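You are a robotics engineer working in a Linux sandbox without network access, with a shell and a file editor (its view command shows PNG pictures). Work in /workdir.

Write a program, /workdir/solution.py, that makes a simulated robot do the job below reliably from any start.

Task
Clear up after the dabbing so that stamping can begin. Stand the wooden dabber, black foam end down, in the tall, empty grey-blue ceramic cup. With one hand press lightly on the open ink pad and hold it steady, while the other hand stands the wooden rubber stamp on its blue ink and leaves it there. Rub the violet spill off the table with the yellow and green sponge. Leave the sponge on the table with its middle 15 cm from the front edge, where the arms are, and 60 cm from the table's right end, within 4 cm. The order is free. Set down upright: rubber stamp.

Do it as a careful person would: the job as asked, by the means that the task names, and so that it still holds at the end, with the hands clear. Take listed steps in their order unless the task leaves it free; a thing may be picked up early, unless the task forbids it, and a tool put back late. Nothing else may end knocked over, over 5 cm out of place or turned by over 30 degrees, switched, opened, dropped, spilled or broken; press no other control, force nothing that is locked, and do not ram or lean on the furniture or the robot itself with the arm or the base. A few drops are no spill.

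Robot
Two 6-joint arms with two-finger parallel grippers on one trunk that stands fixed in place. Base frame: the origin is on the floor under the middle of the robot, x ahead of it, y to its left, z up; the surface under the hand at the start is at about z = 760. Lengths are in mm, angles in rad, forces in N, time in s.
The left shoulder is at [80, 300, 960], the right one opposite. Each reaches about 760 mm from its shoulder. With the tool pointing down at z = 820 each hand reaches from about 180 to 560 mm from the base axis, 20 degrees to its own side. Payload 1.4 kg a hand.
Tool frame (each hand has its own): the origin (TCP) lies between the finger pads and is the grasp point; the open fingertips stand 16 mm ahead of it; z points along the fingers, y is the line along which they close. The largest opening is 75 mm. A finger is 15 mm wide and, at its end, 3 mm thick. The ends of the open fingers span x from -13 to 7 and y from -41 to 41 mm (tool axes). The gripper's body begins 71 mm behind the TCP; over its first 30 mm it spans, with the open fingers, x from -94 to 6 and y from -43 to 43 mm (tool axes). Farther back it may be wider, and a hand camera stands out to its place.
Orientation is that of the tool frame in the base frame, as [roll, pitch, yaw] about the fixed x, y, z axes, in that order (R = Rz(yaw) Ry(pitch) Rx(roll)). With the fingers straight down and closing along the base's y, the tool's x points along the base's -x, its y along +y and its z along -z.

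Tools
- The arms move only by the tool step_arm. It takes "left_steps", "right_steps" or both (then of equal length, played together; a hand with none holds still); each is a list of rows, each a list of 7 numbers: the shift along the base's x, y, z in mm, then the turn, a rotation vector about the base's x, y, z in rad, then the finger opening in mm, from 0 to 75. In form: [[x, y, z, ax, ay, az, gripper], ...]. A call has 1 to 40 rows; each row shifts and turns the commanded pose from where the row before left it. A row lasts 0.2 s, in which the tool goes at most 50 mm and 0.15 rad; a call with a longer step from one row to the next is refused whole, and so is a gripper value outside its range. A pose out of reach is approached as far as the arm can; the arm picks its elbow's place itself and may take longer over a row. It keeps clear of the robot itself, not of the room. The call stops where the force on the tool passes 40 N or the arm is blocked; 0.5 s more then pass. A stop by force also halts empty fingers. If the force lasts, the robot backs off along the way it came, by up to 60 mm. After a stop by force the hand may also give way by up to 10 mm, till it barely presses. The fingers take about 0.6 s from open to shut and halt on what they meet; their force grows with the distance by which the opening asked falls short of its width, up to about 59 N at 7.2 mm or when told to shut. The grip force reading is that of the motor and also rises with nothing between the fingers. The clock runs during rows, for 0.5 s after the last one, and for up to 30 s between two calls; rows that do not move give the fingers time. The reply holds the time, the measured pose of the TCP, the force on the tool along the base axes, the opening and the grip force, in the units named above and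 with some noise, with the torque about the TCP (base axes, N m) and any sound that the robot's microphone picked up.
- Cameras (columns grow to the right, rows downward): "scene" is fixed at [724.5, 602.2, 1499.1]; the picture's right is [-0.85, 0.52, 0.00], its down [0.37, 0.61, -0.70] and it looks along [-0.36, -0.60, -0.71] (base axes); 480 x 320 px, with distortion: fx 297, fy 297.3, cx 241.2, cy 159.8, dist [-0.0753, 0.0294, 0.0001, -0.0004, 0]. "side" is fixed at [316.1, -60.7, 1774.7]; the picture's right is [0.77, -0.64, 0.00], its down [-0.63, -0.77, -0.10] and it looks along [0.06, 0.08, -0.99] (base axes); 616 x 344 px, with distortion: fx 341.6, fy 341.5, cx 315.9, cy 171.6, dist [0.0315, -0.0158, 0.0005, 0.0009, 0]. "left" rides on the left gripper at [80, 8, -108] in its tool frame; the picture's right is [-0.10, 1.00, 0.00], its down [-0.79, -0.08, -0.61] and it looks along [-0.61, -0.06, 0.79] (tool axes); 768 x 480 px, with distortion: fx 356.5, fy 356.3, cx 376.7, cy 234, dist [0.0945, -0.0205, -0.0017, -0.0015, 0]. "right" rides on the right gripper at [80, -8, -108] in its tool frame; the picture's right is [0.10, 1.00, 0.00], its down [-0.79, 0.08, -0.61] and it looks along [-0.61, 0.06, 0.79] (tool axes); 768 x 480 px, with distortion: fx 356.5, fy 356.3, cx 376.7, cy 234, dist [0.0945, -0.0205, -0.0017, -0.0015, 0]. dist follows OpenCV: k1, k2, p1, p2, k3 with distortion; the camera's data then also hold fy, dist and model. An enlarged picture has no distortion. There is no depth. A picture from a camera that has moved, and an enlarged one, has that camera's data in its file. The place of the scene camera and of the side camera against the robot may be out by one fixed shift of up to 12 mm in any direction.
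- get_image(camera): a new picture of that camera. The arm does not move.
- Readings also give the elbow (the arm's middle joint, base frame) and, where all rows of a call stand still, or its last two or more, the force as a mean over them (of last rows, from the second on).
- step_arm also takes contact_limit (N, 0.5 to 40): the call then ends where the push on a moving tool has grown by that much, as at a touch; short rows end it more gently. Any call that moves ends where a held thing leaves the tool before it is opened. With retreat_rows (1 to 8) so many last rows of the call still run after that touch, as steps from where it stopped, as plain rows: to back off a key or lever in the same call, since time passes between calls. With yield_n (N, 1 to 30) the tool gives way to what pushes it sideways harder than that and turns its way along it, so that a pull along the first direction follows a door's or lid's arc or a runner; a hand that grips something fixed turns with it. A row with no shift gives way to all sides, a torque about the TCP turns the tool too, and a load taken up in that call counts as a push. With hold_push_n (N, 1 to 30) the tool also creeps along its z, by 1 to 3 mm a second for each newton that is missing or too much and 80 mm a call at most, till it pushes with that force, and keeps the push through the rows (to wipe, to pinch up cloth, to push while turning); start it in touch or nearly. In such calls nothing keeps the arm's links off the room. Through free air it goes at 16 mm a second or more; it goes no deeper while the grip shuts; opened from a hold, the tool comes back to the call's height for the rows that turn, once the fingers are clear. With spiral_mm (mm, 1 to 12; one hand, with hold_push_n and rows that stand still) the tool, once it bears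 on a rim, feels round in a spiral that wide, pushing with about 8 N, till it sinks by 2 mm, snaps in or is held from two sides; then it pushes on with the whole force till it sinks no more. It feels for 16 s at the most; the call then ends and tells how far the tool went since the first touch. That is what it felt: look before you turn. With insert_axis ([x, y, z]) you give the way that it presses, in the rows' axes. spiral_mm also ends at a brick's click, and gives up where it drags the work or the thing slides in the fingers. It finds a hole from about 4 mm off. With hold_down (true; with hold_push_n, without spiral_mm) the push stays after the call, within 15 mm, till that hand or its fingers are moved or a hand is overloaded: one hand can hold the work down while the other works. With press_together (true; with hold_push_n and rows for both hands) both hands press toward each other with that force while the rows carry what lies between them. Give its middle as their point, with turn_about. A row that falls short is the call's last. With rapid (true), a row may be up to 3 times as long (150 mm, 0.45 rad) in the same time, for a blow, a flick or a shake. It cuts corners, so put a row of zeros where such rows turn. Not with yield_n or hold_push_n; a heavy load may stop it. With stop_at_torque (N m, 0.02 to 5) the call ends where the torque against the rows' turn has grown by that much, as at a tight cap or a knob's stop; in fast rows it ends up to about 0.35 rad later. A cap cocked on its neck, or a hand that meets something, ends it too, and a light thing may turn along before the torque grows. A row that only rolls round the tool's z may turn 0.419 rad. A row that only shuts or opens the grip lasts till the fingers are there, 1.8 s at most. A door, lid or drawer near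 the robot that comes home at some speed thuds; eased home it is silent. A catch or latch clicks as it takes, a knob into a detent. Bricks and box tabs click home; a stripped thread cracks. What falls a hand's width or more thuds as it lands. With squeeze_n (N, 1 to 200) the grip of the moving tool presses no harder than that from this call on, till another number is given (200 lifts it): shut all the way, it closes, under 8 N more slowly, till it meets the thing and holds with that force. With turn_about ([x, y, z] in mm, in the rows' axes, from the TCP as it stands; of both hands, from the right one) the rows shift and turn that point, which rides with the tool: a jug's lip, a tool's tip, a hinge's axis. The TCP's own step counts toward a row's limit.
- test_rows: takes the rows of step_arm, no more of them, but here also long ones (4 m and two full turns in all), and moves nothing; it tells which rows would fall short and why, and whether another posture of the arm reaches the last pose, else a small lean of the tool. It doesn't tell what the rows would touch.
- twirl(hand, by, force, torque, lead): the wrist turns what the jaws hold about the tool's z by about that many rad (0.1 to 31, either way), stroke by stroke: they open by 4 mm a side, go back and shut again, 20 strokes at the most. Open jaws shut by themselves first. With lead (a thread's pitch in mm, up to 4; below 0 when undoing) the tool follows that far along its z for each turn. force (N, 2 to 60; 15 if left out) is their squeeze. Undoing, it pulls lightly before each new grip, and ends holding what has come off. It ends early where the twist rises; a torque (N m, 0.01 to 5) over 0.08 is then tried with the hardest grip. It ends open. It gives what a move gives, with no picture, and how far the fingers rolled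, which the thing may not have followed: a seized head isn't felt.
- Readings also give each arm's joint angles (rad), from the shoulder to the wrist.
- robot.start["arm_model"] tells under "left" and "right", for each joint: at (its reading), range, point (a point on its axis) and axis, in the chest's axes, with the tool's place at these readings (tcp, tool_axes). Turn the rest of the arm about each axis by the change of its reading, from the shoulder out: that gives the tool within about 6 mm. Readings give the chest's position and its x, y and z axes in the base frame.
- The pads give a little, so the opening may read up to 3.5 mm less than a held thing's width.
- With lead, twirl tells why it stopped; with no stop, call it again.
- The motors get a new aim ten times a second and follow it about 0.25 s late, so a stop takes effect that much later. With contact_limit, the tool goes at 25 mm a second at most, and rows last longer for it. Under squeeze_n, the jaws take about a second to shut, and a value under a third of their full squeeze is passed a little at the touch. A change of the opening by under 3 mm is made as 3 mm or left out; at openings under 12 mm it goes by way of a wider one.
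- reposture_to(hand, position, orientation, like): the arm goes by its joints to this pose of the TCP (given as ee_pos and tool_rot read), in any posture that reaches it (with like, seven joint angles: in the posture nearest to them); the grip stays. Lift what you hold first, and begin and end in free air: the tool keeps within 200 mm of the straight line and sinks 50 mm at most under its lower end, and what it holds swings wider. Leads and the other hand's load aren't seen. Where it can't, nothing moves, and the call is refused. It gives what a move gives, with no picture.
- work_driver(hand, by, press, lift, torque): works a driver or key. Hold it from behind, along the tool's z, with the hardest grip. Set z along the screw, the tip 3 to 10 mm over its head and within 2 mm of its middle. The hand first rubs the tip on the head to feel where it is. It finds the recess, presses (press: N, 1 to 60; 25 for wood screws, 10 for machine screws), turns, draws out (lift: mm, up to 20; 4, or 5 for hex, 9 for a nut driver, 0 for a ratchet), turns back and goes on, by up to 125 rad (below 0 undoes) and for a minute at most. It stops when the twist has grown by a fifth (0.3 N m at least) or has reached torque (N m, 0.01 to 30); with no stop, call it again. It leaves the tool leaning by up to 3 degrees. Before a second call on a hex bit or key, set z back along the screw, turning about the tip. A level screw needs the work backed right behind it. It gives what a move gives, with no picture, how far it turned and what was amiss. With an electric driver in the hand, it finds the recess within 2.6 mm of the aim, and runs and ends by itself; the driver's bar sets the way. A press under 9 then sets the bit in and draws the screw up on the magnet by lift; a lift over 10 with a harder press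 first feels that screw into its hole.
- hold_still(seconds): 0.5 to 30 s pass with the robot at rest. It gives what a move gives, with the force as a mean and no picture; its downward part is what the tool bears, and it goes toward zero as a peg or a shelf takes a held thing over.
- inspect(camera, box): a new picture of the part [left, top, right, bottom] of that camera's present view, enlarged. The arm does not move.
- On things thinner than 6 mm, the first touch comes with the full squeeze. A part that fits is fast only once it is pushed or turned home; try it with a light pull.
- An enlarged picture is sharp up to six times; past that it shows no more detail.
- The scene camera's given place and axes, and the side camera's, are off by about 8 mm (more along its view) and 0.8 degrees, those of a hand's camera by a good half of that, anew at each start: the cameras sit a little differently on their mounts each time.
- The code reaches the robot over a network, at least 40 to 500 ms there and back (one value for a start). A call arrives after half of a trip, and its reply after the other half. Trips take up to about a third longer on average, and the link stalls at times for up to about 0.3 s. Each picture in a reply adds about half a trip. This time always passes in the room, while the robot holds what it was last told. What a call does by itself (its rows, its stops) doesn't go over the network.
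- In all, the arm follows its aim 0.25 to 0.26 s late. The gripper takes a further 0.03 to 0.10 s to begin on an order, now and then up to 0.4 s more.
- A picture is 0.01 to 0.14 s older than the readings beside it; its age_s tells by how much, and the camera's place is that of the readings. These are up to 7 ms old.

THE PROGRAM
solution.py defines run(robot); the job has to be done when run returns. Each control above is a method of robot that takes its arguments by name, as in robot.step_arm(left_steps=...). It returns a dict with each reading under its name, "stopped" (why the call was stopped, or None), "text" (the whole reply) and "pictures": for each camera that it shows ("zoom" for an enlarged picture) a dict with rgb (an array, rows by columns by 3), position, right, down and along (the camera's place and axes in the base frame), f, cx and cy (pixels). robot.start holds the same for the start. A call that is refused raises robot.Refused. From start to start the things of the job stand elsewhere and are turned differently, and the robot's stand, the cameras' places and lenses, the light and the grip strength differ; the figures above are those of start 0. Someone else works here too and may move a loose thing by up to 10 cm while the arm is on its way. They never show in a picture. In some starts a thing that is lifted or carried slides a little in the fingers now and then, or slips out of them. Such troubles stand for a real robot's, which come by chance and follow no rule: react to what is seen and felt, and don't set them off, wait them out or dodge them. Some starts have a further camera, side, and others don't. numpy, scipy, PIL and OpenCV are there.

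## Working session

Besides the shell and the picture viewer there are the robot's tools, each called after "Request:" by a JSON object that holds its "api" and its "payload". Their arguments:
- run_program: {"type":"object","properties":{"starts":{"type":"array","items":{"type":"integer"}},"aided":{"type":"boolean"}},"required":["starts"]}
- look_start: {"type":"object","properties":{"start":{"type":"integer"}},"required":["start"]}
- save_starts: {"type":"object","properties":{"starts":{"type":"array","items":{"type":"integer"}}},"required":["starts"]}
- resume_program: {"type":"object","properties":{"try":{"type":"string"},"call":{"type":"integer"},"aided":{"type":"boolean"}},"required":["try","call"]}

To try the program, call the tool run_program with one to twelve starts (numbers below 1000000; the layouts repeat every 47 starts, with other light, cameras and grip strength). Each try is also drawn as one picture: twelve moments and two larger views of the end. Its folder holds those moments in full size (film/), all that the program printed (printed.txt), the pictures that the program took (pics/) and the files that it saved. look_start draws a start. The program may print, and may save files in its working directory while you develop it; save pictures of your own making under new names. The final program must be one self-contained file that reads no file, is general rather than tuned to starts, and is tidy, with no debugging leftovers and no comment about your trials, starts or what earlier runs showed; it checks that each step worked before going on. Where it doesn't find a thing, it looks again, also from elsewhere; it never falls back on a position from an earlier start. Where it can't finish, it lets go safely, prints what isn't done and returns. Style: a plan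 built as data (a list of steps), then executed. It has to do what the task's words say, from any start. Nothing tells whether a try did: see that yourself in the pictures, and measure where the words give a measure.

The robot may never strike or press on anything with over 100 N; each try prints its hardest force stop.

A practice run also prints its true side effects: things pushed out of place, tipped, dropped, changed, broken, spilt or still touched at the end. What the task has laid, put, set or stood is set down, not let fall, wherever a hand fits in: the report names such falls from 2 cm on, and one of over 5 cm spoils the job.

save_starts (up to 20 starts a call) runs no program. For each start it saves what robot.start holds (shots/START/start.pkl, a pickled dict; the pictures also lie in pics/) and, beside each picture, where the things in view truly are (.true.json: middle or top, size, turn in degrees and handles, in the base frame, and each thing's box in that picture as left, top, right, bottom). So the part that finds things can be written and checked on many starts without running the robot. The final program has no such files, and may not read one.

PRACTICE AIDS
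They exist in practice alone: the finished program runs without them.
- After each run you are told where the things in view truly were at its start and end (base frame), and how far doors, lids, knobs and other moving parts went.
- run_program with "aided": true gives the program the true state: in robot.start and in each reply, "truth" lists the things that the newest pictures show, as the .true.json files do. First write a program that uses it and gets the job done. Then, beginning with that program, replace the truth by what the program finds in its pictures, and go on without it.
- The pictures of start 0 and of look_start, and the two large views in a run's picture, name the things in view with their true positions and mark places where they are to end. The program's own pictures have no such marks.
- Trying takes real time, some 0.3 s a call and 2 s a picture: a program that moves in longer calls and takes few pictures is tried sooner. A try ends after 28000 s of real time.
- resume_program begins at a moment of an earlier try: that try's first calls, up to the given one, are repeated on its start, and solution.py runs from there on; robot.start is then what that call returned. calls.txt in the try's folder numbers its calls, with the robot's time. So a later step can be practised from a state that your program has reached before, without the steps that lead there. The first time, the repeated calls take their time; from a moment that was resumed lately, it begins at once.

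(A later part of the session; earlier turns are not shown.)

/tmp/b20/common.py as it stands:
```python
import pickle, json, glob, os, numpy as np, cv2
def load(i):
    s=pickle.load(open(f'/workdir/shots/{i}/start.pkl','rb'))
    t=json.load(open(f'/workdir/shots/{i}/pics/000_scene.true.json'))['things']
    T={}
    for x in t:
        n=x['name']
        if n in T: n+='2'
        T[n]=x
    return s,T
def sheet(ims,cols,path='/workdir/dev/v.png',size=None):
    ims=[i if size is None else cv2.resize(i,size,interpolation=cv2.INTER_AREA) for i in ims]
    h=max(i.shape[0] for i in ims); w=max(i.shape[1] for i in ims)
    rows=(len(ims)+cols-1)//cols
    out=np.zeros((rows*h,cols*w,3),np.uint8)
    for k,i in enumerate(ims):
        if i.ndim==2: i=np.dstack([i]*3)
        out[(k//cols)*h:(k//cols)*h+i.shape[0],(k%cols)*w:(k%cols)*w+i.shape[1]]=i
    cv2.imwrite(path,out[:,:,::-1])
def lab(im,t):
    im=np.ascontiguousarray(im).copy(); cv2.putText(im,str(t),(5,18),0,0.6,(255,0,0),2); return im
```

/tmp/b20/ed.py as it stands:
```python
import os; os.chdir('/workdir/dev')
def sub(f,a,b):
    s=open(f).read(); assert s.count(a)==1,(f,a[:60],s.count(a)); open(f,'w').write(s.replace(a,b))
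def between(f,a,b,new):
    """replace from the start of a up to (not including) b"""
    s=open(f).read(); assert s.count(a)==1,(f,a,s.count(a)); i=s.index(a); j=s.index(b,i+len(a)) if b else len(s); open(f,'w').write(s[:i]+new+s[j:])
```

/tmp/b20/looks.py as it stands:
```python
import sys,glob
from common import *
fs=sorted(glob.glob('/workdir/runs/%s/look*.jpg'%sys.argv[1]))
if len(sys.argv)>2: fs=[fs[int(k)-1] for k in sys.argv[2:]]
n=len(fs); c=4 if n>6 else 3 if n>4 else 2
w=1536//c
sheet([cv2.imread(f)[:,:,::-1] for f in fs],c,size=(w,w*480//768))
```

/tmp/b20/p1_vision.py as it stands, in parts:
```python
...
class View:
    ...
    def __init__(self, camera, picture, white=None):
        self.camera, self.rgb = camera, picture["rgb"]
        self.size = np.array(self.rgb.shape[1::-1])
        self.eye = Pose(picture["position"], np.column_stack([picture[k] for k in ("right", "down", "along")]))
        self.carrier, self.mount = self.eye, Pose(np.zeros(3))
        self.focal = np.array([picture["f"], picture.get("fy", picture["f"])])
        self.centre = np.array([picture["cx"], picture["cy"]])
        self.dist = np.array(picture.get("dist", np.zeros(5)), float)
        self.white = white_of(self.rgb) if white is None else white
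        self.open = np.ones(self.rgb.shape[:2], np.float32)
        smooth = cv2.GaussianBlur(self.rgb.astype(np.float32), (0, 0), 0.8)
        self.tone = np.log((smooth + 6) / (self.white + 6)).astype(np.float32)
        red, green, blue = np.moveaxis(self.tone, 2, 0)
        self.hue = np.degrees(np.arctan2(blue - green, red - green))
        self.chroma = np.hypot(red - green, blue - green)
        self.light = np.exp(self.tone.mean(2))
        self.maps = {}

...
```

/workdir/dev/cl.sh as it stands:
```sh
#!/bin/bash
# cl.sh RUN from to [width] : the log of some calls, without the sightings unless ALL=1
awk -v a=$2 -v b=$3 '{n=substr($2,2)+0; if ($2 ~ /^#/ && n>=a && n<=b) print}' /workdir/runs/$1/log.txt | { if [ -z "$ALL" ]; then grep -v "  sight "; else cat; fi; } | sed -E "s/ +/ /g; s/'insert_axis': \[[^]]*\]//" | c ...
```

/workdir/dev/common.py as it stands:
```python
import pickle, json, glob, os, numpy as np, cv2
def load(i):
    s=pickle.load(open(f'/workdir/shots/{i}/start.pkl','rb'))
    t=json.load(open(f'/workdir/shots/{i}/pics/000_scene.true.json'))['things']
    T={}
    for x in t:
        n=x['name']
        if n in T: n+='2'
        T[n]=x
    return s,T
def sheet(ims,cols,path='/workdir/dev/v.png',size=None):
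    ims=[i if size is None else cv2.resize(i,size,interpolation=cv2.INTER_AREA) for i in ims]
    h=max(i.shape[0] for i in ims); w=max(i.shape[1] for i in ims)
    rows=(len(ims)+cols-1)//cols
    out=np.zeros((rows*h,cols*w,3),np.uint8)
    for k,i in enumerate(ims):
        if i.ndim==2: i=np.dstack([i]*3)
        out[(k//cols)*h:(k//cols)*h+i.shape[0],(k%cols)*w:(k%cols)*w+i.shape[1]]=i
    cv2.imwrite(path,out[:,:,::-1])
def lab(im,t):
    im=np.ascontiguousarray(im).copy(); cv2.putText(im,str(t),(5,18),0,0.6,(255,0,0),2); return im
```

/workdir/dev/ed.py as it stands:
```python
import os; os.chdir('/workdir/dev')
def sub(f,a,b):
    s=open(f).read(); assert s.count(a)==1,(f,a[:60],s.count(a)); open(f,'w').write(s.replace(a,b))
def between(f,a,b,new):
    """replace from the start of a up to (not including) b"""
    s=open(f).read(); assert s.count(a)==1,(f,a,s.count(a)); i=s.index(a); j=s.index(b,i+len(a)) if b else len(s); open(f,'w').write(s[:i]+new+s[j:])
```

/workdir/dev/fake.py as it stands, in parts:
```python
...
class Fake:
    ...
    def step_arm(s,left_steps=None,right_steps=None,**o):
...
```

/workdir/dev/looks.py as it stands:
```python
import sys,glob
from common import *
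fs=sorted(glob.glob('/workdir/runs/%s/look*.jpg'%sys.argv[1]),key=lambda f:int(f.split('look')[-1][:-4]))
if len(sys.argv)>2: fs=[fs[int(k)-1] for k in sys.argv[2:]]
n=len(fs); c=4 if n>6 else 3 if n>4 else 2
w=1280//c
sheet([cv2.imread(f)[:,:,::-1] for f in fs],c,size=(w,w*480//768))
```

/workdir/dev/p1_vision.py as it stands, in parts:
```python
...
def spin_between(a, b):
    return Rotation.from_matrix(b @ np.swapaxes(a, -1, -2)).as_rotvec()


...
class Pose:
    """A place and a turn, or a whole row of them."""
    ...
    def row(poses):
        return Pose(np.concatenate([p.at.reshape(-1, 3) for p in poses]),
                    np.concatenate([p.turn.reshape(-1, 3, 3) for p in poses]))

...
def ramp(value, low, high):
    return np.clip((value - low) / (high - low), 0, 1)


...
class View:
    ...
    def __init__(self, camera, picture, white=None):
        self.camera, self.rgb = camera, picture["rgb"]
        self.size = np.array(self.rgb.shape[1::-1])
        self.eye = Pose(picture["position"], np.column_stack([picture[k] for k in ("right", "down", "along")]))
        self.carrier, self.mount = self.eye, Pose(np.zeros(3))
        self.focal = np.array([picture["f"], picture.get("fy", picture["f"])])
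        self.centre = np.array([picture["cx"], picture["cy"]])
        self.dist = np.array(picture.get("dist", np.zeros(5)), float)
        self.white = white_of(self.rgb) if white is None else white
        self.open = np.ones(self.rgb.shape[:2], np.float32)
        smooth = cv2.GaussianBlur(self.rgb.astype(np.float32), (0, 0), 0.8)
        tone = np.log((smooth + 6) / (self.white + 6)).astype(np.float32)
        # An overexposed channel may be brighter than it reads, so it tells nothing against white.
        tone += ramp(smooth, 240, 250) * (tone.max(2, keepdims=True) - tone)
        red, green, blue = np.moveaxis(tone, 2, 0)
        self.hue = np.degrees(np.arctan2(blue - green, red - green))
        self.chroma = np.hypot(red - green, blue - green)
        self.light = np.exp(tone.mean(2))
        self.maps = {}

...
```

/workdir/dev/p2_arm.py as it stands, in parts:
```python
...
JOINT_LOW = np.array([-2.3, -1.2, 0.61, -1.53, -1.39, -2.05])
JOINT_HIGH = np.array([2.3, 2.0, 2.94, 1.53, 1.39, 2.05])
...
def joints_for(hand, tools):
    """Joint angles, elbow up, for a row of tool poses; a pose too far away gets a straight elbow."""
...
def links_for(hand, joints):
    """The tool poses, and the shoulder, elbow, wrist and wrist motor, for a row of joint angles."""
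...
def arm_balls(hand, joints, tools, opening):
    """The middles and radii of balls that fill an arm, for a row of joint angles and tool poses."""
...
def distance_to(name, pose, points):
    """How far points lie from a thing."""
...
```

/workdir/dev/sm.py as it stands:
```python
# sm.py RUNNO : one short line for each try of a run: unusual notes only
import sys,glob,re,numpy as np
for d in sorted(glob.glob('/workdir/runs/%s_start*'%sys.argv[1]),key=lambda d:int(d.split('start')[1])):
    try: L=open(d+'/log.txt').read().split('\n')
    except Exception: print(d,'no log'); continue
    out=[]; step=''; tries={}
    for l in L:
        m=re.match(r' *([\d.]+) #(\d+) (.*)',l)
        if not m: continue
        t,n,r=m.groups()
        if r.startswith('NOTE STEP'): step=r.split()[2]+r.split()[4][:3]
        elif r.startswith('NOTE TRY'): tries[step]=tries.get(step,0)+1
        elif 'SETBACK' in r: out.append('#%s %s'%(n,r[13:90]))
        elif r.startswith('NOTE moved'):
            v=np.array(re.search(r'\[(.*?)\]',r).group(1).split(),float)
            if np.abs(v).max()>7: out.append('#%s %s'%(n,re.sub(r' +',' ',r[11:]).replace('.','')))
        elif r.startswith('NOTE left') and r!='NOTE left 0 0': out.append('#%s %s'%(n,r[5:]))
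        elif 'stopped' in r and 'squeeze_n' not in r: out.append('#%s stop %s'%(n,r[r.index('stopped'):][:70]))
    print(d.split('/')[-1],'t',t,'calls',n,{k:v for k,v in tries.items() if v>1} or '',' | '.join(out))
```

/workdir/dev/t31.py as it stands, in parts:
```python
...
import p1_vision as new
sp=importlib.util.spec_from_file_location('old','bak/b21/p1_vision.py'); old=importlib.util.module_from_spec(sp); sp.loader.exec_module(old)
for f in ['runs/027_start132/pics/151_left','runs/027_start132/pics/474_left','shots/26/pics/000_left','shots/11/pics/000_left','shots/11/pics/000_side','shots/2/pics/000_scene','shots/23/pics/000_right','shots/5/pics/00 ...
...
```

```bash
cd /workdir/dev && cat p3_find.py && cat p2_arm.py
```

```text
from p2_arm import *


# ---------------------------------------------------------------- finding things in a picture

def resting(name, turn):
    """The pose of a thing that lies on a level plane through the origin, turned so."""
    points = np.vstack([points for _, points in SHAPES[name]]) @ turn.T
    return Pose(-np.append((points.min(0) + points.max(0))[:2] / 2, points[:, 2].min()), turn)


# The ways in which each thing can rest, upright first, each with the turn after which it looks the same.
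RESTS = {
    "dabber": [(Pose(np.zeros(3)), 0), (resting("dabber", spin([0, rad(96), 0])), 2 * np.pi)],
    "stamp": [(Pose(np.zeros(3)), np.pi), (resting("stamp", spin([rad(90), 0, 0])), 2 * np.pi),
              (resting("stamp", spin([0, rad(109), 0])), 2 * np.pi)],
    "cup": [(Pose(np.zeros(3)), 0)],
    "pad": [(Pose(np.zeros(3)), 2 * np.pi)],
    "sponge": [(Pose(np.zeros(3)), np.pi), (resting("sponge", spin([np.pi, 0, 0])), np.pi)],
}
MIDDLE = {name: middle_of(parts) for name, parts in SHAPES.items()}


def candidates(view, name, around, radius, rests, count):
    """The likeliest places of a thing on the table near a point: (overlap, pose)."""
    step = max(35.0, 0.13 * norm(view.eye.at - around))
    reach = np.arange(-(radius // step), radius // step + 1) * step
    seeds = np.array([around + [x, y, 0] for x in reach for y in reach if np.hypot(x, y) <= radius])
    pixels = view.project(seeds + 30 * UP)
    found = []
    for seed in seeds[((pixels > -25) & (pixels < view.size + 25)).all(1)]:
        for rest, period in rests:
            for yaw in np.arange(0, period + 0.01, rad(24)):
                score, pose = slide_shape(view, SHAPES[name], on_table(seed, yaw) * rest, 0.8 * step * view.scale(seed))
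                middle = view.ground(view.project(pose(MIDDLE[name])), rest(MIDDLE[name])[2])[0]
                found.append((score, pose.shifted(middle - pose(MIDDLE[name])), middle))
    best = []
    for score, pose, middle in sorted(found, key=lambda item: -item[0]):
        if len(best) < count and all(norm(middle - other(MIDDLE[name])) > 30 or pose.turn[2] @ other.turn[2] < 0.9
                                     for _, other in best):
            best.append((score, pose))
    return best


class Belief:
    """Where the things stand and how far each camera is off, with their joint covariance: a Kalman filter.

    A camera is off by a shift and a turn. For a hand these change from pose to pose, and come on top of
    what the lasting offsets of its six joints bring about.
    """

    FIXED_ERROR = np.array([11.0] * 3 + [0.014] * 3)
    HAND_ERROR = np.array([2.5] * 3 + [0.009] * 3 + [0.022, 0.03, 0.036, 0.048, 0.048, 0.032])

    def __init__(self):
        cameras = dict(left=self.HAND_ERROR, right=self.HAND_ERROR, scene=self.FIXED_ERROR, side=self.FIXED_ERROR)
        sizes = {**cameras, **dict.fromkeys(SHAPES, np.ones(3))}
        ends = np.cumsum([len(size) for size in sizes.values()])
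        self.slot = {name: np.arange(end - len(sizes[name]), end) for name, end in zip(sizes, ends)}
        self.covariance = np.diag(np.concatenate(list(sizes.values())) ** 2)
        self.error = {camera: np.zeros(len(size)) for camera, size in cameras.items()}
        self.things, self.lost = {}, set(SHAPES)
        for hand in SIDE:
            # The offsets all but cancel at the fingertips in the middle of the arm's range.
            effect = np.zeros((3, len(self.covariance)))
            effect[:, self.slot[hand][6:]] = leverage(hand, Pose([430, 250 * SIDE[hand], 820], aimed(0, 0)))[:3]
            shared = effect @ self.covariance
            self.covariance -= shared.T @ np.linalg.solve(shared @ effect.T + 16 * np.eye(3), shared)

    def middle(self, name):
        return self.things[name](MIDDLE[name])

    def doubt(self, name):
        return np.sqrt(self.covariance.diagonal()[self.slot[name][:2]].sum())

    def as_true(self, camera, poses):
        """The true poses of a fixed camera or of a hand's tool, from those that are read."""
        error = self.error[camera]
        poses = nudged(camera, poses, error[6:]) if camera in SIDE else poses
        return Pose(poses.at + error[:3], spin(error[3:6]) @ poses.turn)

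    def as_read(self, hand, tools):
        error = self.error[hand]
        return nudged(hand, Pose(tools.at - error[:3], spin(-error[3:6]) @ tools.turn), -error[6:])

    def correct(self, view):
        view.eye = self.as_true(view.camera, view.carrier) * view.mount

    def loosen(self, name, keep, size):
        """Keeps only a share of what is known about a camera or thing whose errors have that size."""
        slot = self.slot[name]
        self.covariance[slot] *= keep[:, None]
        self.covariance[:, slot] *= keep
        self.covariance[slot, slot] += (1 - keep ** 2) * size ** 2

    def moved(self, hand, amount):
        keep = np.repeat([0.5, 0.998], 6) ** amount
        self.loosen(hand, keep, self.HAND_ERROR)
        self.error[hand] = self.error[hand] * keep

    def put(self, name, pose, doubt):
        self.things[name] = pose
        self.loosen(name, np.zeros(3), np.array([doubt, doubt, min(doubt / 60, 0.3)]))

    def lose(self, name, pose):
        """A thing has fallen from that pose, to somewhere below it."""
        self.put(name, on_table(pose(MIDDLE[name])), 80)
        self.lost.add(name)

    def effect(self, view, point):
        """How the errors of a view's camera shift and turn what it shows at a point."""
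        effect = np.zeros((6, len(self.covariance)))
        swing = -np.eye(6)
        swing[:3, 3:] = np.cross(np.eye(3), point - view.carrier.at)
        effect[:, self.slot[view.camera][:6]] = swing
        if view.camera in SIDE:
            effect[:, self.slot[view.camera][6:]] = swing @ leverage(view.camera, view.carrier)
        return effect

    def variance(self, view, point, way):
        """How unsure a view leaves the place of a point on the table, along a way."""
        ray = point - view.eye.at
        effect = (way - UP * (way @ ray) / ray[2]) @ self.effect(view, point)[:3]
        return effect @ self.covariance @ effect + (norm(ray) / ray[2] / view.scale(point)) ** 2

    def sight(self, view, name):
        """Looks for a thing where it is expected; if it is there, takes that in and tells how well it was seen."""
        parts, pose, middle = SHAPES[name], self.things[name], self.middle(name)
        self.correct(view)
        effect = self.effect(view, middle)
        effect[:, self.slot[name]] = np.eye(6)[:, [0, 1, 5]]
        along = np.append(middle - view.eye.at, np.zeros(3)) * 0.015
        inexact = np.diag([0.8] * 3 + [0.06 if name == "cup" else 0.02] * 3) ** 2 + np.outer(along, along)
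        expected = effect @ self.covariance @ effect.T + inexact
        span = 2 * np.sqrt(expected.diagonal()[:3].sum()) * view.scale(middle)
        start = slide_shape(view, parts, pose, span)[1].at - pose.at
        change, left, fitted = fit_outline(view, parts, pose, expected, start)
        score, shown = agreement(view, parts, fitted)
        self.last = (name, score, shown, change @ np.linalg.solve(expected, change), change, fitted)
        if score < (0.45 if name == "cup" else 0.55) or shown < 0.3 or change @ np.linalg.solve(expected, change) > 30:
            return 0.0
        gain = np.linalg.solve(expected, effect @ self.covariance).T
        self.covariance = self.covariance - gain @ (expected - left) @ gain.T
        change = gain @ change
        self.error = {camera: error + change[self.slot[camera]] for camera, error in self.error.items()}
        for other, pose in self.things.items():
            x, y, yaw = change[self.slot[other]]
            self.things[other] = pose.swung(UP * yaw, self.middle(other)).shifted([x, y, 0])
        self.correct(view)
        self.lost.discard(name)
        return score * shown
from p1_vision import *


# ---------------------------------------------------------------- the arms' kinematics

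SIDE = {"left": 1.0, "right": -1.0}
OTHER = {"left": "right", "right": "left"}
UPPER_ARM, FOREARM, WRIST, HAND, TCP_OFFSET, ELBOW_OFFSET = 263.95, 252.2, 74.1, 166.1, 44.2, 0.2403
# Usable ranges of base yaw, shoulder, elbow, wrist pitch, wrist yaw and roll.
# The elbow stays bent, as its friction reads as a large force when it is straight.
JOINT_LOW = np.array([-2.3, -1.2, 0.61, -1.53, -1.39, -2.05])
JOINT_HIGH = np.array([2.3, 2.0, 2.94, 1.53, 1.39, 2.05])
SOFTNESS = np.array([1, 1, 1, 5, 5, 5])


def aimed(heading, tilt, roll=0.0):
    """Tool turns whose z leans by tilt from straight down toward heading, then rolled about z."""
    angles = np.stack(np.broadcast_arrays(heading, np.pi - np.asarray(tilt), roll), -1)
    return Rotation.from_euler("ZYZ", angles).as_matrix()


def arm_base(hand):
    return np.array([60.0, 300.0 * SIDE[hand], 960.0])


def joints_for(hand, tools):
    """Joint angles, elbow up, for a row of tool poses; a pose too far away gets a straight elbow."""
    x, z = tools.turn[:, :, 0], tools.turn[:, :, 2]
    wrist = tools.at - HAND * z - TCP_OFFSET * x - arm_base(hand)
    yaw = np.arctan2(wrist[:, 1], wrist[:, 0])
    across = level(yaw + np.pi / 2)
    pitch = np.arctan2((z * level(yaw)).sum(1), z[:, 2]) % (2 * np.pi)
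    out = norm(wrist[:, :2], axis=1) - 20 - WRIST * np.sin(pitch)
    rise = wrist[:, 2] - WRIST * np.cos(pitch)
    bend = np.arccos(np.clip((out ** 2 + rise ** 2 - UPPER_ARM ** 2 - FOREARM ** 2)
                             / (2 * UPPER_ARM * FOREARM), -1, 1))
    shoulder = np.arctan2(out, rise) - np.arctan2(FOREARM * np.sin(bend), UPPER_ARM + FOREARM * np.cos(bend))
    elbow = bend + ELBOW_OFFSET
    unrolled = np.cos(pitch)[:, None] * level(yaw) - np.sin(pitch)[:, None] * UP
    roll = np.arctan2((x * np.cross(z, unrolled)).sum(1), (x * unrolled).sum(1))
    sideways = np.arcsin(np.clip((z * across).sum(1), -1, 1))
    return np.column_stack([yaw, shoulder, elbow, pitch - shoulder - elbow, sideways, roll])


def links_for(hand, joints):
    """The tool poses, and the shoulder, elbow, wrist and wrist motor, for a row of joint angles."""
    yaw, shoulder, elbow, wrist, sideways, roll = joints.T
    ahead = level(yaw)

    def along(angle):
        return np.sin(angle)[:, None] * ahead + np.cos(angle)[:, None] * UP

    pitch = shoulder + elbow + wrist
    points = [arm_base(hand) + 20 * ahead]
    points.append(points[-1] + UPPER_ARM * along(shoulder))
    points.append(points[-1] + FOREARM * along(shoulder + elbow - ELBOW_OFFSET))
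    centre = points[-1] + WRIST * along(pitch)
    unrolled = along(pitch + np.pi / 2)
    points.append(centre - 55 * unrolled)
    z = np.cos(sideways)[:, None] * along(pitch) + np.sin(sideways)[:, None] * level(yaw + np.pi / 2)
    x = np.cos(roll)[:, None] * unrolled + np.sin(roll)[:, None] * np.cross(z, unrolled)
    return Pose(centre + HAND * z + TCP_OFFSET * x, np.stack([x, np.cross(z, x), z], -1)), points


def nudged(hand, tools, offsets):
    """Where a tool pose, or a row of them, gets to if the joints turn a little further."""
    joints = joints_for(hand, Pose.row([tools]))
    moved = links_for(hand, joints + offsets)[0] * links_for(hand, joints)[0].inverse() * tools
    return moved[0] if tools.at.ndim == offsets.ndim == 1 else moved


def leverage(hand, tool):
    """How the turn of each joint shifts and turns the tool."""
    moved = nudged(hand, tool, 1e-4 * np.eye(6))
    return np.hstack([moved.at - tool.at, spin_between(tool.turn, moved.turn)]).T / 1e-4


def sinking(hand, tool):
    """The shift, 1 mm deep, to command for a push straight down: the soft joints give way aslant."""
    levers = leverage(hand, tool)[:3]
    give = (levers * SOFTNESS) @ levers[2]
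    return -give / give[2]


def joint_slack(joints):
    return np.minimum(joints - JOINT_LOW, JOINT_HIGH - joints).min(1)


# ---------------------------------------------------------------- keeping clear

@lru_cache(maxsize=None)
def gripper_balls(opening):
    """Balls (x, y, z, radius in the tool frame) that fill the gripper; the fingertips come first."""
    sections = [(13.5, (4.5, -3), 1.2, 2.5), (3, (3.5, -5, -13), 2, 3.5), (-12, (2, -12, -26), 4, 5),
                (-28, (-2, -20, -42), 7, 9), (-46, (-6, -30, -55, -78), 11, 13),
                (-62, (-8, -32, -56, -80), 13, 14)]
    balls = [(x, sign * (opening / 2 + out), z, radius)
             for z, xs, out, radius in sections for x in xs for sign in (-1, 1)]
    balls += [(x, y, -74, 17) for x in (-10, -44, -78) for y in (-27, 0, 27)]
    balls += [(-44, 0, z, 33) for z in (-105, -135, -170)] + [(-80, 0, -98, 20)]
    balls += [(x, 0, -116, 8) for x in (5, 25, 45, 62)] + [(85, 0, -114, 22)]
    return np.array(balls, float)


TIP_BALLS, FINGER_BALLS = 10, 22


def arm_balls(hand, joints, tools, opening):
    """The middles and radii of balls that fill an arm, for a row of joint angles and tool poses."""
    shoulder, elbow, wrist, motor = links_for(hand, joints)[1]
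    own = gripper_balls(opening)
    links = [motor, wrist, elbow, (shoulder + elbow) / 2] + [wrist + (elbow - wrist) * s for s in (0.25, 0.5, 0.75)]
    return (np.concatenate([tools(own[:, :3]), np.stack(links, 1)], 1),
            np.append(own[:, 3], [42, 48, 50, 45, 45, 45, 45]))


def solids_of(parts):
    """Each part as a box with rounded upright edges: (middle, half sizes, corner radius)."""
    solids = []
    for _, points in parts:
        middle, half = (points.max(0) + points.min(0)) / 2, np.ptp(points, axis=0) / 2
        spare = norm(half[:2]) - norm((points - middle)[:, :2], axis=1).max()
        solids.append((middle, half, min(spare / (np.sqrt(2) - 1), half[:2].min())))
    return solids


SOLIDS = {name: solids_of(parts) for name, parts in SHAPES.items()}
SOLIDS["clutter"] = [(np.array([560.0, -800.0, 90.0]), np.array([320.0, 320.0, 90.0]), 0.0)]
SOLIDS["stand"] = [(np.array([0.0, 0.0, 440.0]), np.array([110.0, 390.0, 440.0]), 0.0),
                   (np.array([0.0, 0.0, 1300.0]), np.array([45.0, 45.0, 450.0]), 45.0)]


def outside(a, b):
    """The distance to a right-angled corner, from those to its two sides."""
    return np.sqrt(np.maximum(a, 0) ** 2 + np.maximum(b, 0) ** 2) + np.minimum(np.maximum(a, b), 0)


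def distance_to(name, pose, points):
    """How far points lie from a thing."""
    x, y, z = np.moveaxis((points - pose.at) @ pose.turn, -1, 0)
    nearest = np.inf
    for middle, half, corner in SOLIDS[name]:
        long, wide = np.abs(x - middle[0]) - half[0] + corner, np.abs(y - middle[1]) - half[1] + corner
        nearest = np.minimum(nearest, outside(outside(long, wide) - corner, np.abs(z - middle[2]) - half[2]))
    return nearest


def shape_points(name, count=60):
    points = np.vstack([points for _, points in SHAPES[name]])
    return points[np.linspace(0, len(points) - 1, count).astype(int)]


def ball_gap(middles, radii, others, far=60.0):
    """The gap between each set of balls in a row and one other set, as far as it matters."""
    centres, sizes = others
    gaps = np.full(middles.shape[:2], far)
    for group in np.array_split(np.arange(len(centres)), 1 + len(centres) // 30):
        middle = centres[group].mean(0)
        reach = (norm(centres[group] - middle, axis=1) + sizes[group]).max() + radii + far
        near = np.einsum("ijk,ijk->ij", middles - middle, middles - middle) < reach ** 2
        if near.any():
            found = (cdist(centres[group], middles[near]) - sizes[group, None]).min(0)
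            gaps[near] = np.minimum(gaps[near], found - np.broadcast_to(radii, near.shape)[near])
    return gaps.min(1)
```

```bash
cd /workdir/dev && python3 - <<'E'
from ed import *
sub('p1_vision.py','''        tone += ramp(smooth, 240, 250) * (tone.max(2, keepdims=True) - tone)
        red, green, blue = np.moveaxis(tone, 2, 0)
''','''        self.tone = tone + ramp(smooth, 240, 250) * (tone.max(2, keepdims=True) - tone)
        red, green, blue = np.moveaxis(self.tone, 2, 0)
''')
sub('p1_vision.py','np.exp(tone.mean(2))','np.exp(self.tone.mean(2))')
E
python3 sm.py 027; ./cl.sh 027_start131 15 75 200
```

```text
027_start123 t 390.1 calls 252 {'rubspi': 2} #130 left 0 61
027_start124 t 301.9 calls 188  
027_start127 t 277.9 calls 181  
027_start128 t 271.6 calls 189  #139 left 0 12
027_start130 t 414.8 calls 266 {'rubspi': 2} #142 left 8 32
027_start131 t 307.4 calls 199 {'standdab': 3} #24 the right hand does not get to its place | #36 the right hand does not get to its place
027_start132 t 787.6 calls 475 {'rubspi': 5} #134 left 4560 36 | #205 left 76 0 | #280 left 4744 0 | #369 left 5141 0 | #427 left 54 0
027_start133 t 372.3 calls 251 {'rubspi': 2} #133 left 3 26 | #205 left 0 2
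 7.0 #15 NOTE STEP stand the dabber in the cup
 7.0 #15 NOTE TRY
 16.0 #16 r 16 [ 74.2 449.9 -93.2] -> [332.7 117.8 886. ] F [ -5. -11. -1.1] w 46.1 0.0 
 16.0 #17 look 3 right dabber 1.00 cam [ 0.3 0.3 -0.6] [-1.6 1.6 -1.4 2.2 3.4 1.1] 
 18.7 #18 r 8 [-24.5 -68.2 16.5] -> [309.9 51.9 905.3] F [-0.1 -4.2 2.7] w 46.1 0.0 
 18.7 #19 look 4 right dabber 0.35 cam [ 1. 0.3 -0.3] [-1.4 1.7 -1.7 2.5 3.1 1.4] 
 20.1 #20 r 3 [ 8. -5.3 -18. ] -> [310.2 51.6 902.8] F [-0.6 0.3 1.6] w 46.1 0.1 
 21.0 #21 r 2 [ 7.7 -5. -15.5] -> [310.1 51.6 902.8] F [-0.2 0. 1.9] w 46.1 0.0 
 21.9 #22 r 2 [ 7.8 -5. -15.5] -> [310.1 51.5 902.7] F [-0.4 0.4 1.4] w 46.1 0.1 
 22.8 #23 r 2 [ 7.8 -4.9 -15.4] -> [310.1 51.5 902.7] F [ 0.8 -0.3 1.5] w 46.1 0.1 
 23.6 #24 r 2 [ 7.8 -4.9 -15.4] -> [310.1 51.5 902.6] F [ 1.1 -0.4 2.4] w 46.1 0.0 
 23.6 #24 NOTE SETBACK the right hand does not get to its place
 27.2 #25 r 14 [ -48.7 -387.1 65.8] -> [ 265.5 -335.9 963.4] F [ 2.8 1.9 -0.9] w 46.1 0.0 
 27.2 #27 NOTE TRY
 31.3 #28 r 13 [ 39.6 368.6 -66.1] -> [299.9 32.5 902.5] F [-0.2 -1.4 2.7] w 46.1 0.1 
 31.3 #29 look 5 right dabber 0.99 cam [-0.9 0.1 -0.7] [-1.1 1.9 -1.7 3.2 2.6 1.9] 
 33.5 #30 r 5 [9.2 9.9 0.6] -> [310.9 42.6 902. ] F [1.1 2.9 1.9] w 46.1 0.0 
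 33.5 #31 look 6 right dabber 0.37 cam [ 0.3 0.5 -0.3] [-1. 1.9 -1.7 3.2 2.6 2.2] 
 35.0 #32 r 2 [ 8.2 -1.8 -14.1] -> [311.9 43. 899.7] F [-0.1 -4.7 0.6] w 46.1 0.0 
 35.9 #33 r 2 [ 7.2 -2.2 -11.8] -> [312.3 42.7 899.3] F [ 0. -2.2 1.3] w 46.1 0.0 
 36.8 #34 r 2 [ 6.8 -1.9 -11.4] -> [312.3 42.7 899.3] F [-0.3 -2.4 0.4] w 46.1 0.2 
 37.7 #35 r 2 [ 6.8 -1.9 -11.4] -> [312.3 42.7 899.3] F [-0.2 -2.3 0.6] w 46.1 0.0 
 38.5 #36 r 2 [ 6.8 -1.9 -11.4] -> [312.3 42.7 899.3] F [ 0.2 -2.2 0.4] w 46.1 0.1 
 38.5 #36 NOTE SETBACK the right hand does not get to its place
 40.1 #37 r 4 [-0.1 -0.3 49.3] -> [312.3 40.2 937.7] F [-0.3 0.4 -1.6] w 46.1 0.1 
 43.4 #38 r 13 [ -47.3 -376.8 30.4] -> [ 266.2 -336.1 973.8] F [ 4.2 -0.2 1.5] w 46.1 0.0 
 43.4 #40 NOTE TRY
 47.5 #41 r 13 [ 57. 345.5 -76.4] -> [322.8 8. 902. ] F [-0.4 -0.7 2.7] w 46.1 0.1 
 47.5 #42 look 7 right dabber 0.91 cam [-0.7 0.3 -0.3] [-0.8 2. -1.8 3.7 2.3 2.5] 
 49.6 #43 r 5 [1.9 3.4 2.2] -> [324.7 13.5 906.2] F [ 0.3 -0.9 2.4] w 46.1 0.1 
 49.6 #44 look 8 right dabber 0.36 cam [-0.4 1.3 -0.6] [-0.8 2. -1.9 3.8 2.3 2.6] 
 51.0 #45 r 2 [ 6.5 5.9 -15.5] -> [328.5 14.4 883.5] F [-1.5 -3. 1.5] w 46.1 0.1 
 51.9 #46 r 1 [2.7 5. 7.2] -> [331.7 20.3 891.2] F [-2.1 -4.5 1.9] w 46.1 0.0 
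 51.9 #47 look 9 right None 0.00 cam [-0.7 0.7 -0.9] [-0.8 2. -1.8 3.7 2.3 2.6] 
 53.9 #48 r 5 [ 15.2 17.4 -26. ] -> [346.3 38.6 867.3] F [-1.7 -2.9 1.3] w 46.1 0.0 
 56.1 #49 r 5 [0. 0. 0.] -> [347.3 40.5 868.8] F [-1.3 -1.3 0.4] w 7.6 38.6 {'squeeze_n': 35} 
 57.6 #50 r 4 [-0.3 -0.3 38.9] -> [346.1 39. 899.9] F [ 0.8 0.1 -3.4] w 7.6 38.4 
 60.3 #51 r 10 [196.7 -70.5 38.9] -> [543.7 -27.7 948.9] F [-12.5 -6.6 -3.9] w 7.6 38.6 
 60.3 #52 look 10 right cup 0.73 cam [0. 0.9 2.4] [-0.6 1.5 -1.6 3.9 2.3 2.5] load 0.98 at [79.3 0.1 46.5] axis [-85.4 -0.1 -52.1] err [-9.2 4.9 1.6]
 63.1 #53 r 8 [110.5 -7.8 36.4] -> [651.6 -36.6 984.2] F [-9.1 -2.4 -1.6] w 7.6 38.5 
 63.1 #54 look 11 right None 0.00 cam [-0.9 0.7 0.8] [-0.6 1.5 -1.5 4. 2.3 2.6] load 0.86 at [79.8 -0. 45.2] axis [-86. 0. -51.1] err [-9.6 3.3 -0.9]
 64.6 #56 r 1 [4.3 0.8 3.2] -> [654.4 -37.2 987.8] F [-7.8 -1.8 -2.1] w 7.6 38.3 
 67.5 #57 r 11 [ 1.8 1.5 -101.1] -> [660.6 -33.8 893.3] F [-2.3 -0.7 1.3] w 7.6 38.5 
 68.5 #58 r 1 [-4.4 -1.9 -6.6] -> [656.9 -35.1 884.8] F [2.6 1.3 1.7] w 7.6 39.1 
 71.8 #59 r 13 [0. 0. 0.] -> [659.7 -33.5 870.6] F [-3.6 -1.2 3.9] w 7.6 38.9 {'hold_push_n': 2.2, } 
 73.5 #60 NOTE moved varnish dabber [3. 0. 0.] to [663. -40. 816.] tilt 0
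 73.5 #60 NOTE moved brush pot [2. 1. 0.] to [653. -45. 807.] tilt 0
 73.5 #60 r 4 [0. 0. 0.] -> [658.8 -33.2 863.8] F [-2.5 -1.1 2.4] w 29.5 0.0 
 75.0 #61 r 4 [-0.3 -0.1 39.8] -> [651.2 -36.2 872. ] F [-0.2 -0.4 -2.3] w 29.5 0.1 
 76.5 #62 r 4 [ 7.3 2.9 31.6] -> [659.3 -34.9 904.7] F [ 0.5 0.7 -2.2] w 29.5 0.1 
 77.8 #63 r 2 [-18.6 -11.6 30.1] -> [644.2 -47.4 938.7] F [ 3. -0.1 -1.2] w 29.5 0.0 
 77.8 #64 look 12 right cup 0.56 cam [ 0.1 0.2 -0. ] [-0.7 1.6 -1.6 3.9 2.2 2.6] 
 77.8 #64 NOTE wood in cup 126.74580404223964
 77.8 #64 NOTE STEP measure the table's right front corner
 77.8 #64 NOTE TRY
 81.9 #65 r 15 [-375.5 -290. 28.5] -> [ 268. -335.3 978.4] F [-1.1 2.1 -0.8] w 29.5 0.0 
 81.9 #67 NOTE front 1202.1218643188477 [329. -0. 760.] 0.4000000000000039
 81.9 #67 NOTE end scene 124.56802825927736 [ 404.9 -822.2 760. ] 8.765787681363586
 81.9 #67 NOTE end side 0.0 [ 404.7 -817.6 760. ] 7.2760455219398015
 86.4 #68 r 16 [ 53.9 -441.6 -80.2] -> [ 322.7 -772.3 901.9] F [-6.6 9.7 -1.6] w 74.9 0.1 
 86.4 #69 look 13 right None 0.00 cam [ 0. 0.1 -0. ] [-0.7 1.6 -1.6 3.9 2.2 2.6] 
 86.4 #69 NOTE end right 160.7499092102051 [ 406. -847.1 760. ] 6.640986385981929
 90.6 #70 r 16 [-3.2 51.4 32.1] -> [ 320.1 -727.1 924.6] F [ 5.6 -9.5 1.9] w 74.9 0.0 
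 90.6 #71 look 14 right None 0.00 cam [ 0. 0. -0.] [-0.6 1.6 -1.6 3.9 2.2 2.6] 
 90.6 #71 NOTE end right 89.8306137084961 [ 404.9 -846.6 760. ] 6.49852390316817
 90.6 #71 NOTE corner (array([ 334.9, -847.4, 760. ]), array([ 480.7, -246.3, 760. ]))
 90.6 #71 NOTE STEP rub the spill off
 90.6 #71 NOTE TRY
 94.3 #72 r 13 [-51.3 389.9 42.6] -> [ 268.2 -334.4 975.3] F [ 4.2 -1.7 2.2] w 74.9 0.0 
 94.3 #74 NOTE stains scene [5440, 3148, 45276]
```

```bash
cd /workdir && sed -n 16,26p runs/027_start131/calls.txt | cut -c1-400; python3 - <<'E'
import pickle
s=pickle.load(open('/workdir/shots/0/start.pkl','rb'))
for j in s['arm_model']['right']['joints'] if isinstance(s['arm_model']['right'],dict) and 'joints' in s['arm_model']['right'] else [s['arm_model']['right']]: print(j)
E
cd dev; python3 looks.py 027_start131 3 4 6 8; cat ../runs/027_start131/pics/02*_right.json | head -c 900
```

```text
16 16.0 s step_arm
17 16.2 s get_image
18 18.7 s step_arm
19 19.0 s get_image
20 20.1 s step_arm
21 21.0 s step_arm
22 21.9 s step_arm
23 22.8 s step_arm
24 23.6 s step_arm
25 27.2 s step_arm
26 27.3 s get_image
{'at': [-0.00541, 0.4667, 0.0, 1.62717, 1.04091, 1.57813, -0.00489], 'range': [[-2.58309, 3.01942], [-1.53589, 2.05949], [0.0, 0.0], [0.03491, 3.05433], [-1.53589, 1.53589], [0.03491, 3.10669], [-2.05949, 2.05949]], 'point': [[60.0, -300.0, -40.9], [80.0, -300.1, 0.0], [80.0, -300.1, 0.0], [198.8, -300.7, 235.8], [441.0, -302.0, 165.3], [481.0, -302.3, 91.6], [441.7, -302.3, 56.0]], 'axis': [[0.0, 0.0, 1.0], [0.0054, 1.0, 0.0], [0.0, 0.0, 0.0], [0.0054, 1.0, 0.0], [0.0054, 1.0, 0.0], [-1.0, 0.0054, -0.0068], [0.0067, -0.0074, -1.0]], 'slides': [False, False, False, False, False, False, False], 'tcp': [398.6, -303.3, -75.3], 'tool_axes': [[-1.0, 0.0005, -0.0067], [0.0006, 1.0, -0.0074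], [0.0067, -0.0074, -1.0]]}
{"position": [178.4, 64.5, 880.8], "right": [0.1011, 0.9935, -0.0524], "down": [-0.1923, 0.0712, 0.9788], "along": [0.9762, -0.0888, 0.1982], "f": 356.5, "cx": 376.7, "cy": 234.0, "fy": 356.3, "dist": [0.0945, -0.0205, -0.0017, -0.0015, 0], "model": "radial", "age_s": 0.105}
```

View /workdir/runs/027_start131/film.png

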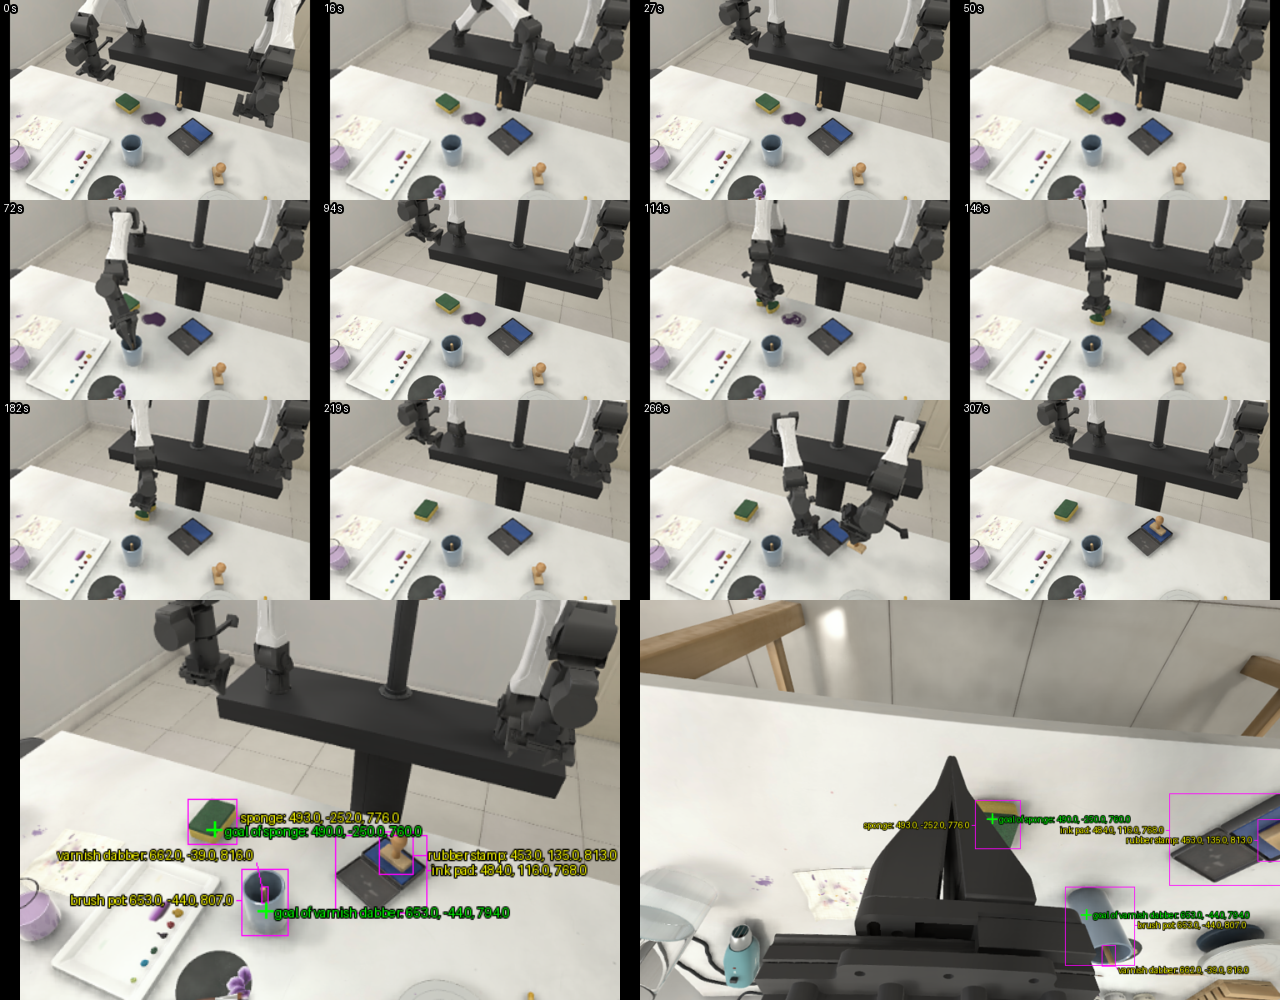

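```bash
cd /workdir && cat > solution.py <<'E'
def run(robot):
    s=robot.start
    print(s['text'][:900])
    print(robot.test_rows(right_steps=[[7.8,-5,-15.5,0,0,0,46]])['text'][:700])
    print(robot.step_arm(right_steps=[[7.8,-5,-15.5,0,0,0,46]])['text'][:900])
E
```

```text
(no output)
```

Request:
{"api": "resume_program", "payload": {"try": "027_start131", "call": 21}}

```text
start 131: the program ran to its end; ended at 22 s after 2 calls; force stops 0; side effects: none; picture: runs/028_start131/film.png
truly, at the start (base frame, mm): varnish dabber middle [353.0, 29.0, 810.0], turned -133.0 degrees; brush pot middle [651.0, -46.0, 807.0], turned -47.0 degrees; rubber stamp middle [613.0, 247.0, 799.0], turned 21.0 degrees; ink pad middle [483.0, 116.0, 768.0], turned -117.0 degrees; ink pad top [451.0, 133.0, 774.0], turned -117.0 degrees; sponge middle [422.0, -188.0, 776.0]; craft table top [738.0, -50.0, 760.0], turned -90.0 degrees; yellow wide brush middle [710.0, 409.0, 765.0], turned 3.0 degrees; paint rag middle [687.0, -466.0, 761.0], its own corners [[606.0, -399.0, 761.0], [625.0, -546.0, 763.0], [767.0, -531.0, 767.0], [754.0, -386.0, 762.0]], 100% lying open; turntable plate middle [750.0, 280.0, 801.0], turned to -0.0 degrees (shut 0.0, open 360.0); paint palette middle [744.0, -247.0, 765.0], turned -89.0 degrees; painting turntable middle [750.0, 280.0, 776.0], turned -90.0 degrees; old silver disc middle [690.0, 530.0, 761.0], turned -78.0 degrees; rinse jar middle [820.0, -415.0, 805.0], turned -90.0 degrees
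truly, at the end (base frame, mm): varnish dabber middle [353.0, 29.0, 810.0], turned -133.0 degrees; brush pot middle [651.0, -46.0, 807.0], turned -47.0 degrees; rubber stamp middle [613.0, 247.0, 799.0], turned 21.0 degrees; ink pad middle [483.0, 116.0, 768.0], turned -117.0 degrees; ink pad top [451.0, 133.0, 774.0], turned -117.0 degrees; sponge middle [422.0, -188.0, 776.0]; craft table top [738.0, -50.0, 760.0], turned -90.0 degrees
truly, parts that move: turntable plate turns from 0 (shut) to 360 (open) degrees: -0 at the start, -0 to -0 on the way, -0 at the end
time: 21.0
left_ee_pos: [260.0, 327.6, 977.5]
left_tool_rot: [-3.138, 0.009, -3.138]
left_ft_force: [2.8, -0.1, 1.7]
left_ft_torque: [-0.02, 0.04, -0.01]
left_grip_width: 74.9
left_grip_force: 0.0
left_joint angles: [-0.117, -0.108, 0.0, 1.937, 1.306, 1.566, -0.112]
left_elbow: [51.2, 299.0, 1221.9]
right_ee_pos: [309.9, 51.6, 902.8]
right_tool_rot: [3.073, 1.112, 2.936]
right_ft_force: [-0.1, -0.8, 2.0]
right_ft_torque: [-0.06, 0.07, 0.02]
right_grip_width: 46.1
right_grip_force: 0.1
right_joint angles: [1.251, 0.449, 0.0, 1.826, 0.503, 2.649, 1.196]
right_elbow: [101.9, -172.0, 1197.8]
right hand out of reach, approached as far as the arm can: row 1 (row 1: the arm would meet the robot's body; short by 9.0 mm and 0.017 rad)
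right joints allow a turn about the tool's z of: [0.873, -3.316]
chest position: [-0.0, 0.0, 960.1]
chest axes: [[1.0, 0.0, 0.0], [0.0, 1.0, 0.0], [0.0, 0.0, 1.0]]
right hand would fall short: row 1 (row 1: the arm would meet the robot's body; short by 18.0 mm and 0.0 rad; no clear posture reaches the last pose from here; it does with the tool turned by [-0.105, 0.017, -0.227] rad about the base axes)
time: 22.0
left_ee_pos: [259.9, 327.6, 977.5]
left_tool_rot: [-3.138, 0.009, -3.138]
left_ft_force: [2.8, 0.4, 0.9]
left_ft_torque: [-0.02, 0.03, 0.01]
left_grip_width: 74.9
left_grip_force: 0.0
left_joint angles: [-0.117, -0.108, 0.0, 1.937, 1.306, 1.566, -0.112]
left_elbow: [51.2, 299.0, 1221.9]
right_ee_pos: [309.9, 51.5, 902.7]
right_tool_rot: [3.073, 1.112, 2.936]
right_ft_force: [-0.8, -0.9, 1.8]
right_ft_torque: [-0.04, 0.07, 0.02]
right_grip_width: 46.1
right_grip_force: 0.1
right_joint angles: [1.251, 0.449, 0.0, 1.827, 0.503, 2.649, 1.196]
right_elbow: [101.9, -172.0, 1197.8]
right hand out of reach, approached as far as the arm can: row 1 (row 1: the arm would meet the robot's body; short by 18.0 mm and 0.0 rad)
right joints allow a turn about the tool's z of: [0.873, -3.316]
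chest position: [-0.0, 0.0, 960.1]
chest axes: [[1.0, 0.0, 0.0], [0.0, 1.0, 0.0], [0.0, 0.0, 1.0]]
```

```bash
cd /workdir && cat > solution.py <<'E'
import sys; sys.path.insert(0,'/workdir/dev')
from p2_arm import *
import pickle
def run(robot):
    s=robot.start; rng=np.random.default_rng(0); out=[]
    hand='right'
    def read(s): return Pose(s[hand+'_ee_pos'],Rotation.from_euler('xyz',s[hand+'_tool_rot']).as_matrix())
    s=robot.step_arm(right_steps=[[0,15,15,0,0,0,46]]*8)
    now=read(s); j0=joints_for(hand,Pose.row([now]))[0]
    n=0
    while n<500:
        j=rng.uniform(JOINT_LOW+.05,JOINT_HIGH-.05); j[0]=rng.uniform(-.8,1.7)
        t=links_for(hand,j[None])[0]
        if not(780<t.at[0,2]<1020 and t.at[0,0]>200 and t.turn[0,2,2]<.5): continue
        m,r=arm_balls(hand,j[None],t,46)
        if (m[0,:,2]-r).min()<760: continue
        g=(distance_to('stand',Pose(np.zeros(3)),m[0,:-5])-r[:-5]).min()
        if not 0<g<110: continue
        n+=1
        up=j.copy(); up[1]-=.5
        js=np.vstack([np.linspace(j0,up,25),np.linspace(up,j,9)[1:]])
        p=links_for(hand,js)[0]
        rows=np.hstack([np.diff(p.at,axis=0),spin_between(p.turn[:-1],p.turn[1:]),np.full((len(js)-1,1),46)])
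        try: txt=robot.test_rows(right_steps=rows.tolist())['text']
        except robot.Refused as e: txt='REF '+str(e)
        out.append((j,txt))
    pickle.dump(out,open('/workdir/dev/body.pkl','wb'))
    for j,t in out[:8]: print(t[:300])
E
```

```text
(no output)
```

Request:
{"api": "run_program", "payload": {"starts": [131], "aided": true}}

```text
start 131: the program ran to its end; ended at 90 s after 501 calls; force stops 0; side effects: none; picture: runs/029_start131/film.png
truly, at the start (base frame, mm): varnish dabber middle [353.0, 29.0, 810.0], turned -133.0 degrees; brush pot middle [651.0, -46.0, 807.0], turned -47.0 degrees; rubber stamp middle [613.0, 247.0, 799.0], turned 21.0 degrees; ink pad middle [483.0, 116.0, 768.0], turned -117.0 degrees; ink pad top [451.0, 133.0, 774.0], turned -117.0 degrees; sponge middle [422.0, -188.0, 776.0]; craft table top [738.0, -50.0, 760.0], turned -90.0 degrees; yellow wide brush middle [710.0, 409.0, 765.0], turned 3.0 degrees; paint rag middle [687.0, -466.0, 761.0], its own corners [[606.0, -399.0, 761.0], [625.0, -546.0, 763.0], [767.0, -531.0, 767.0], [754.0, -386.0, 762.0]], 100% lying open; turntable plate middle [750.0, 280.0, 801.0], turned to -0.0 degrees (shut 0.0, open 360.0); paint palette middle [744.0, -247.0, 765.0], turned -89.0 degrees; painting turntable middle [750.0, 280.0, 776.0], turned -90.0 degrees; old silver disc middle [690.0, 530.0, 761.0], turned -78.0 degrees; rinse jar middle [820.0, -415.0, 805.0], turned -90.0 degrees
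truly, at the end (base frame, mm): varnish dabber middle [353.0, 29.0, 810.0], turned -133.0 degrees; brush pot middle [651.0, -46.0, 807.0], turned -47.0 degrees; rubber stamp middle [613.0, 247.0, 799.0], turned 21.0 degrees; ink pad middle [483.0, 116.0, 768.0], turned -117.0 degrees; ink pad top [451.0, 133.0, 774.0], turned -117.0 degrees; sponge middle [422.0, -188.0, 776.0]; craft table top [738.0, -50.0, 760.0], turned -90.0 degrees; yellow wide brush middle [710.0, 409.0, 765.0], turned 3.0 degrees; turntable plate middle [750.0, 280.0, 801.0], turned to -0.0 degrees (shut 0.0, open 360.0); painting turntable middle [750.0, 280.0, 776.0], turned -90.0 degrees; old silver disc middle [690.0, 530.0, 761.0], turned -78.0 degrees; paint palette middle [744.0, -247.0, 765.0], turned -89.0 degrees
truly, parts that move: turntable plate turns from 0 (shut) to 360 (open) degrees: -0 at the start, -0 to -0 on the way, -0 at the end
every row is in reach
every row is in reach
every row is in reach
every row is in reach
every row is in reach
every row is in reach
every row is in reach
every row is in reach
```

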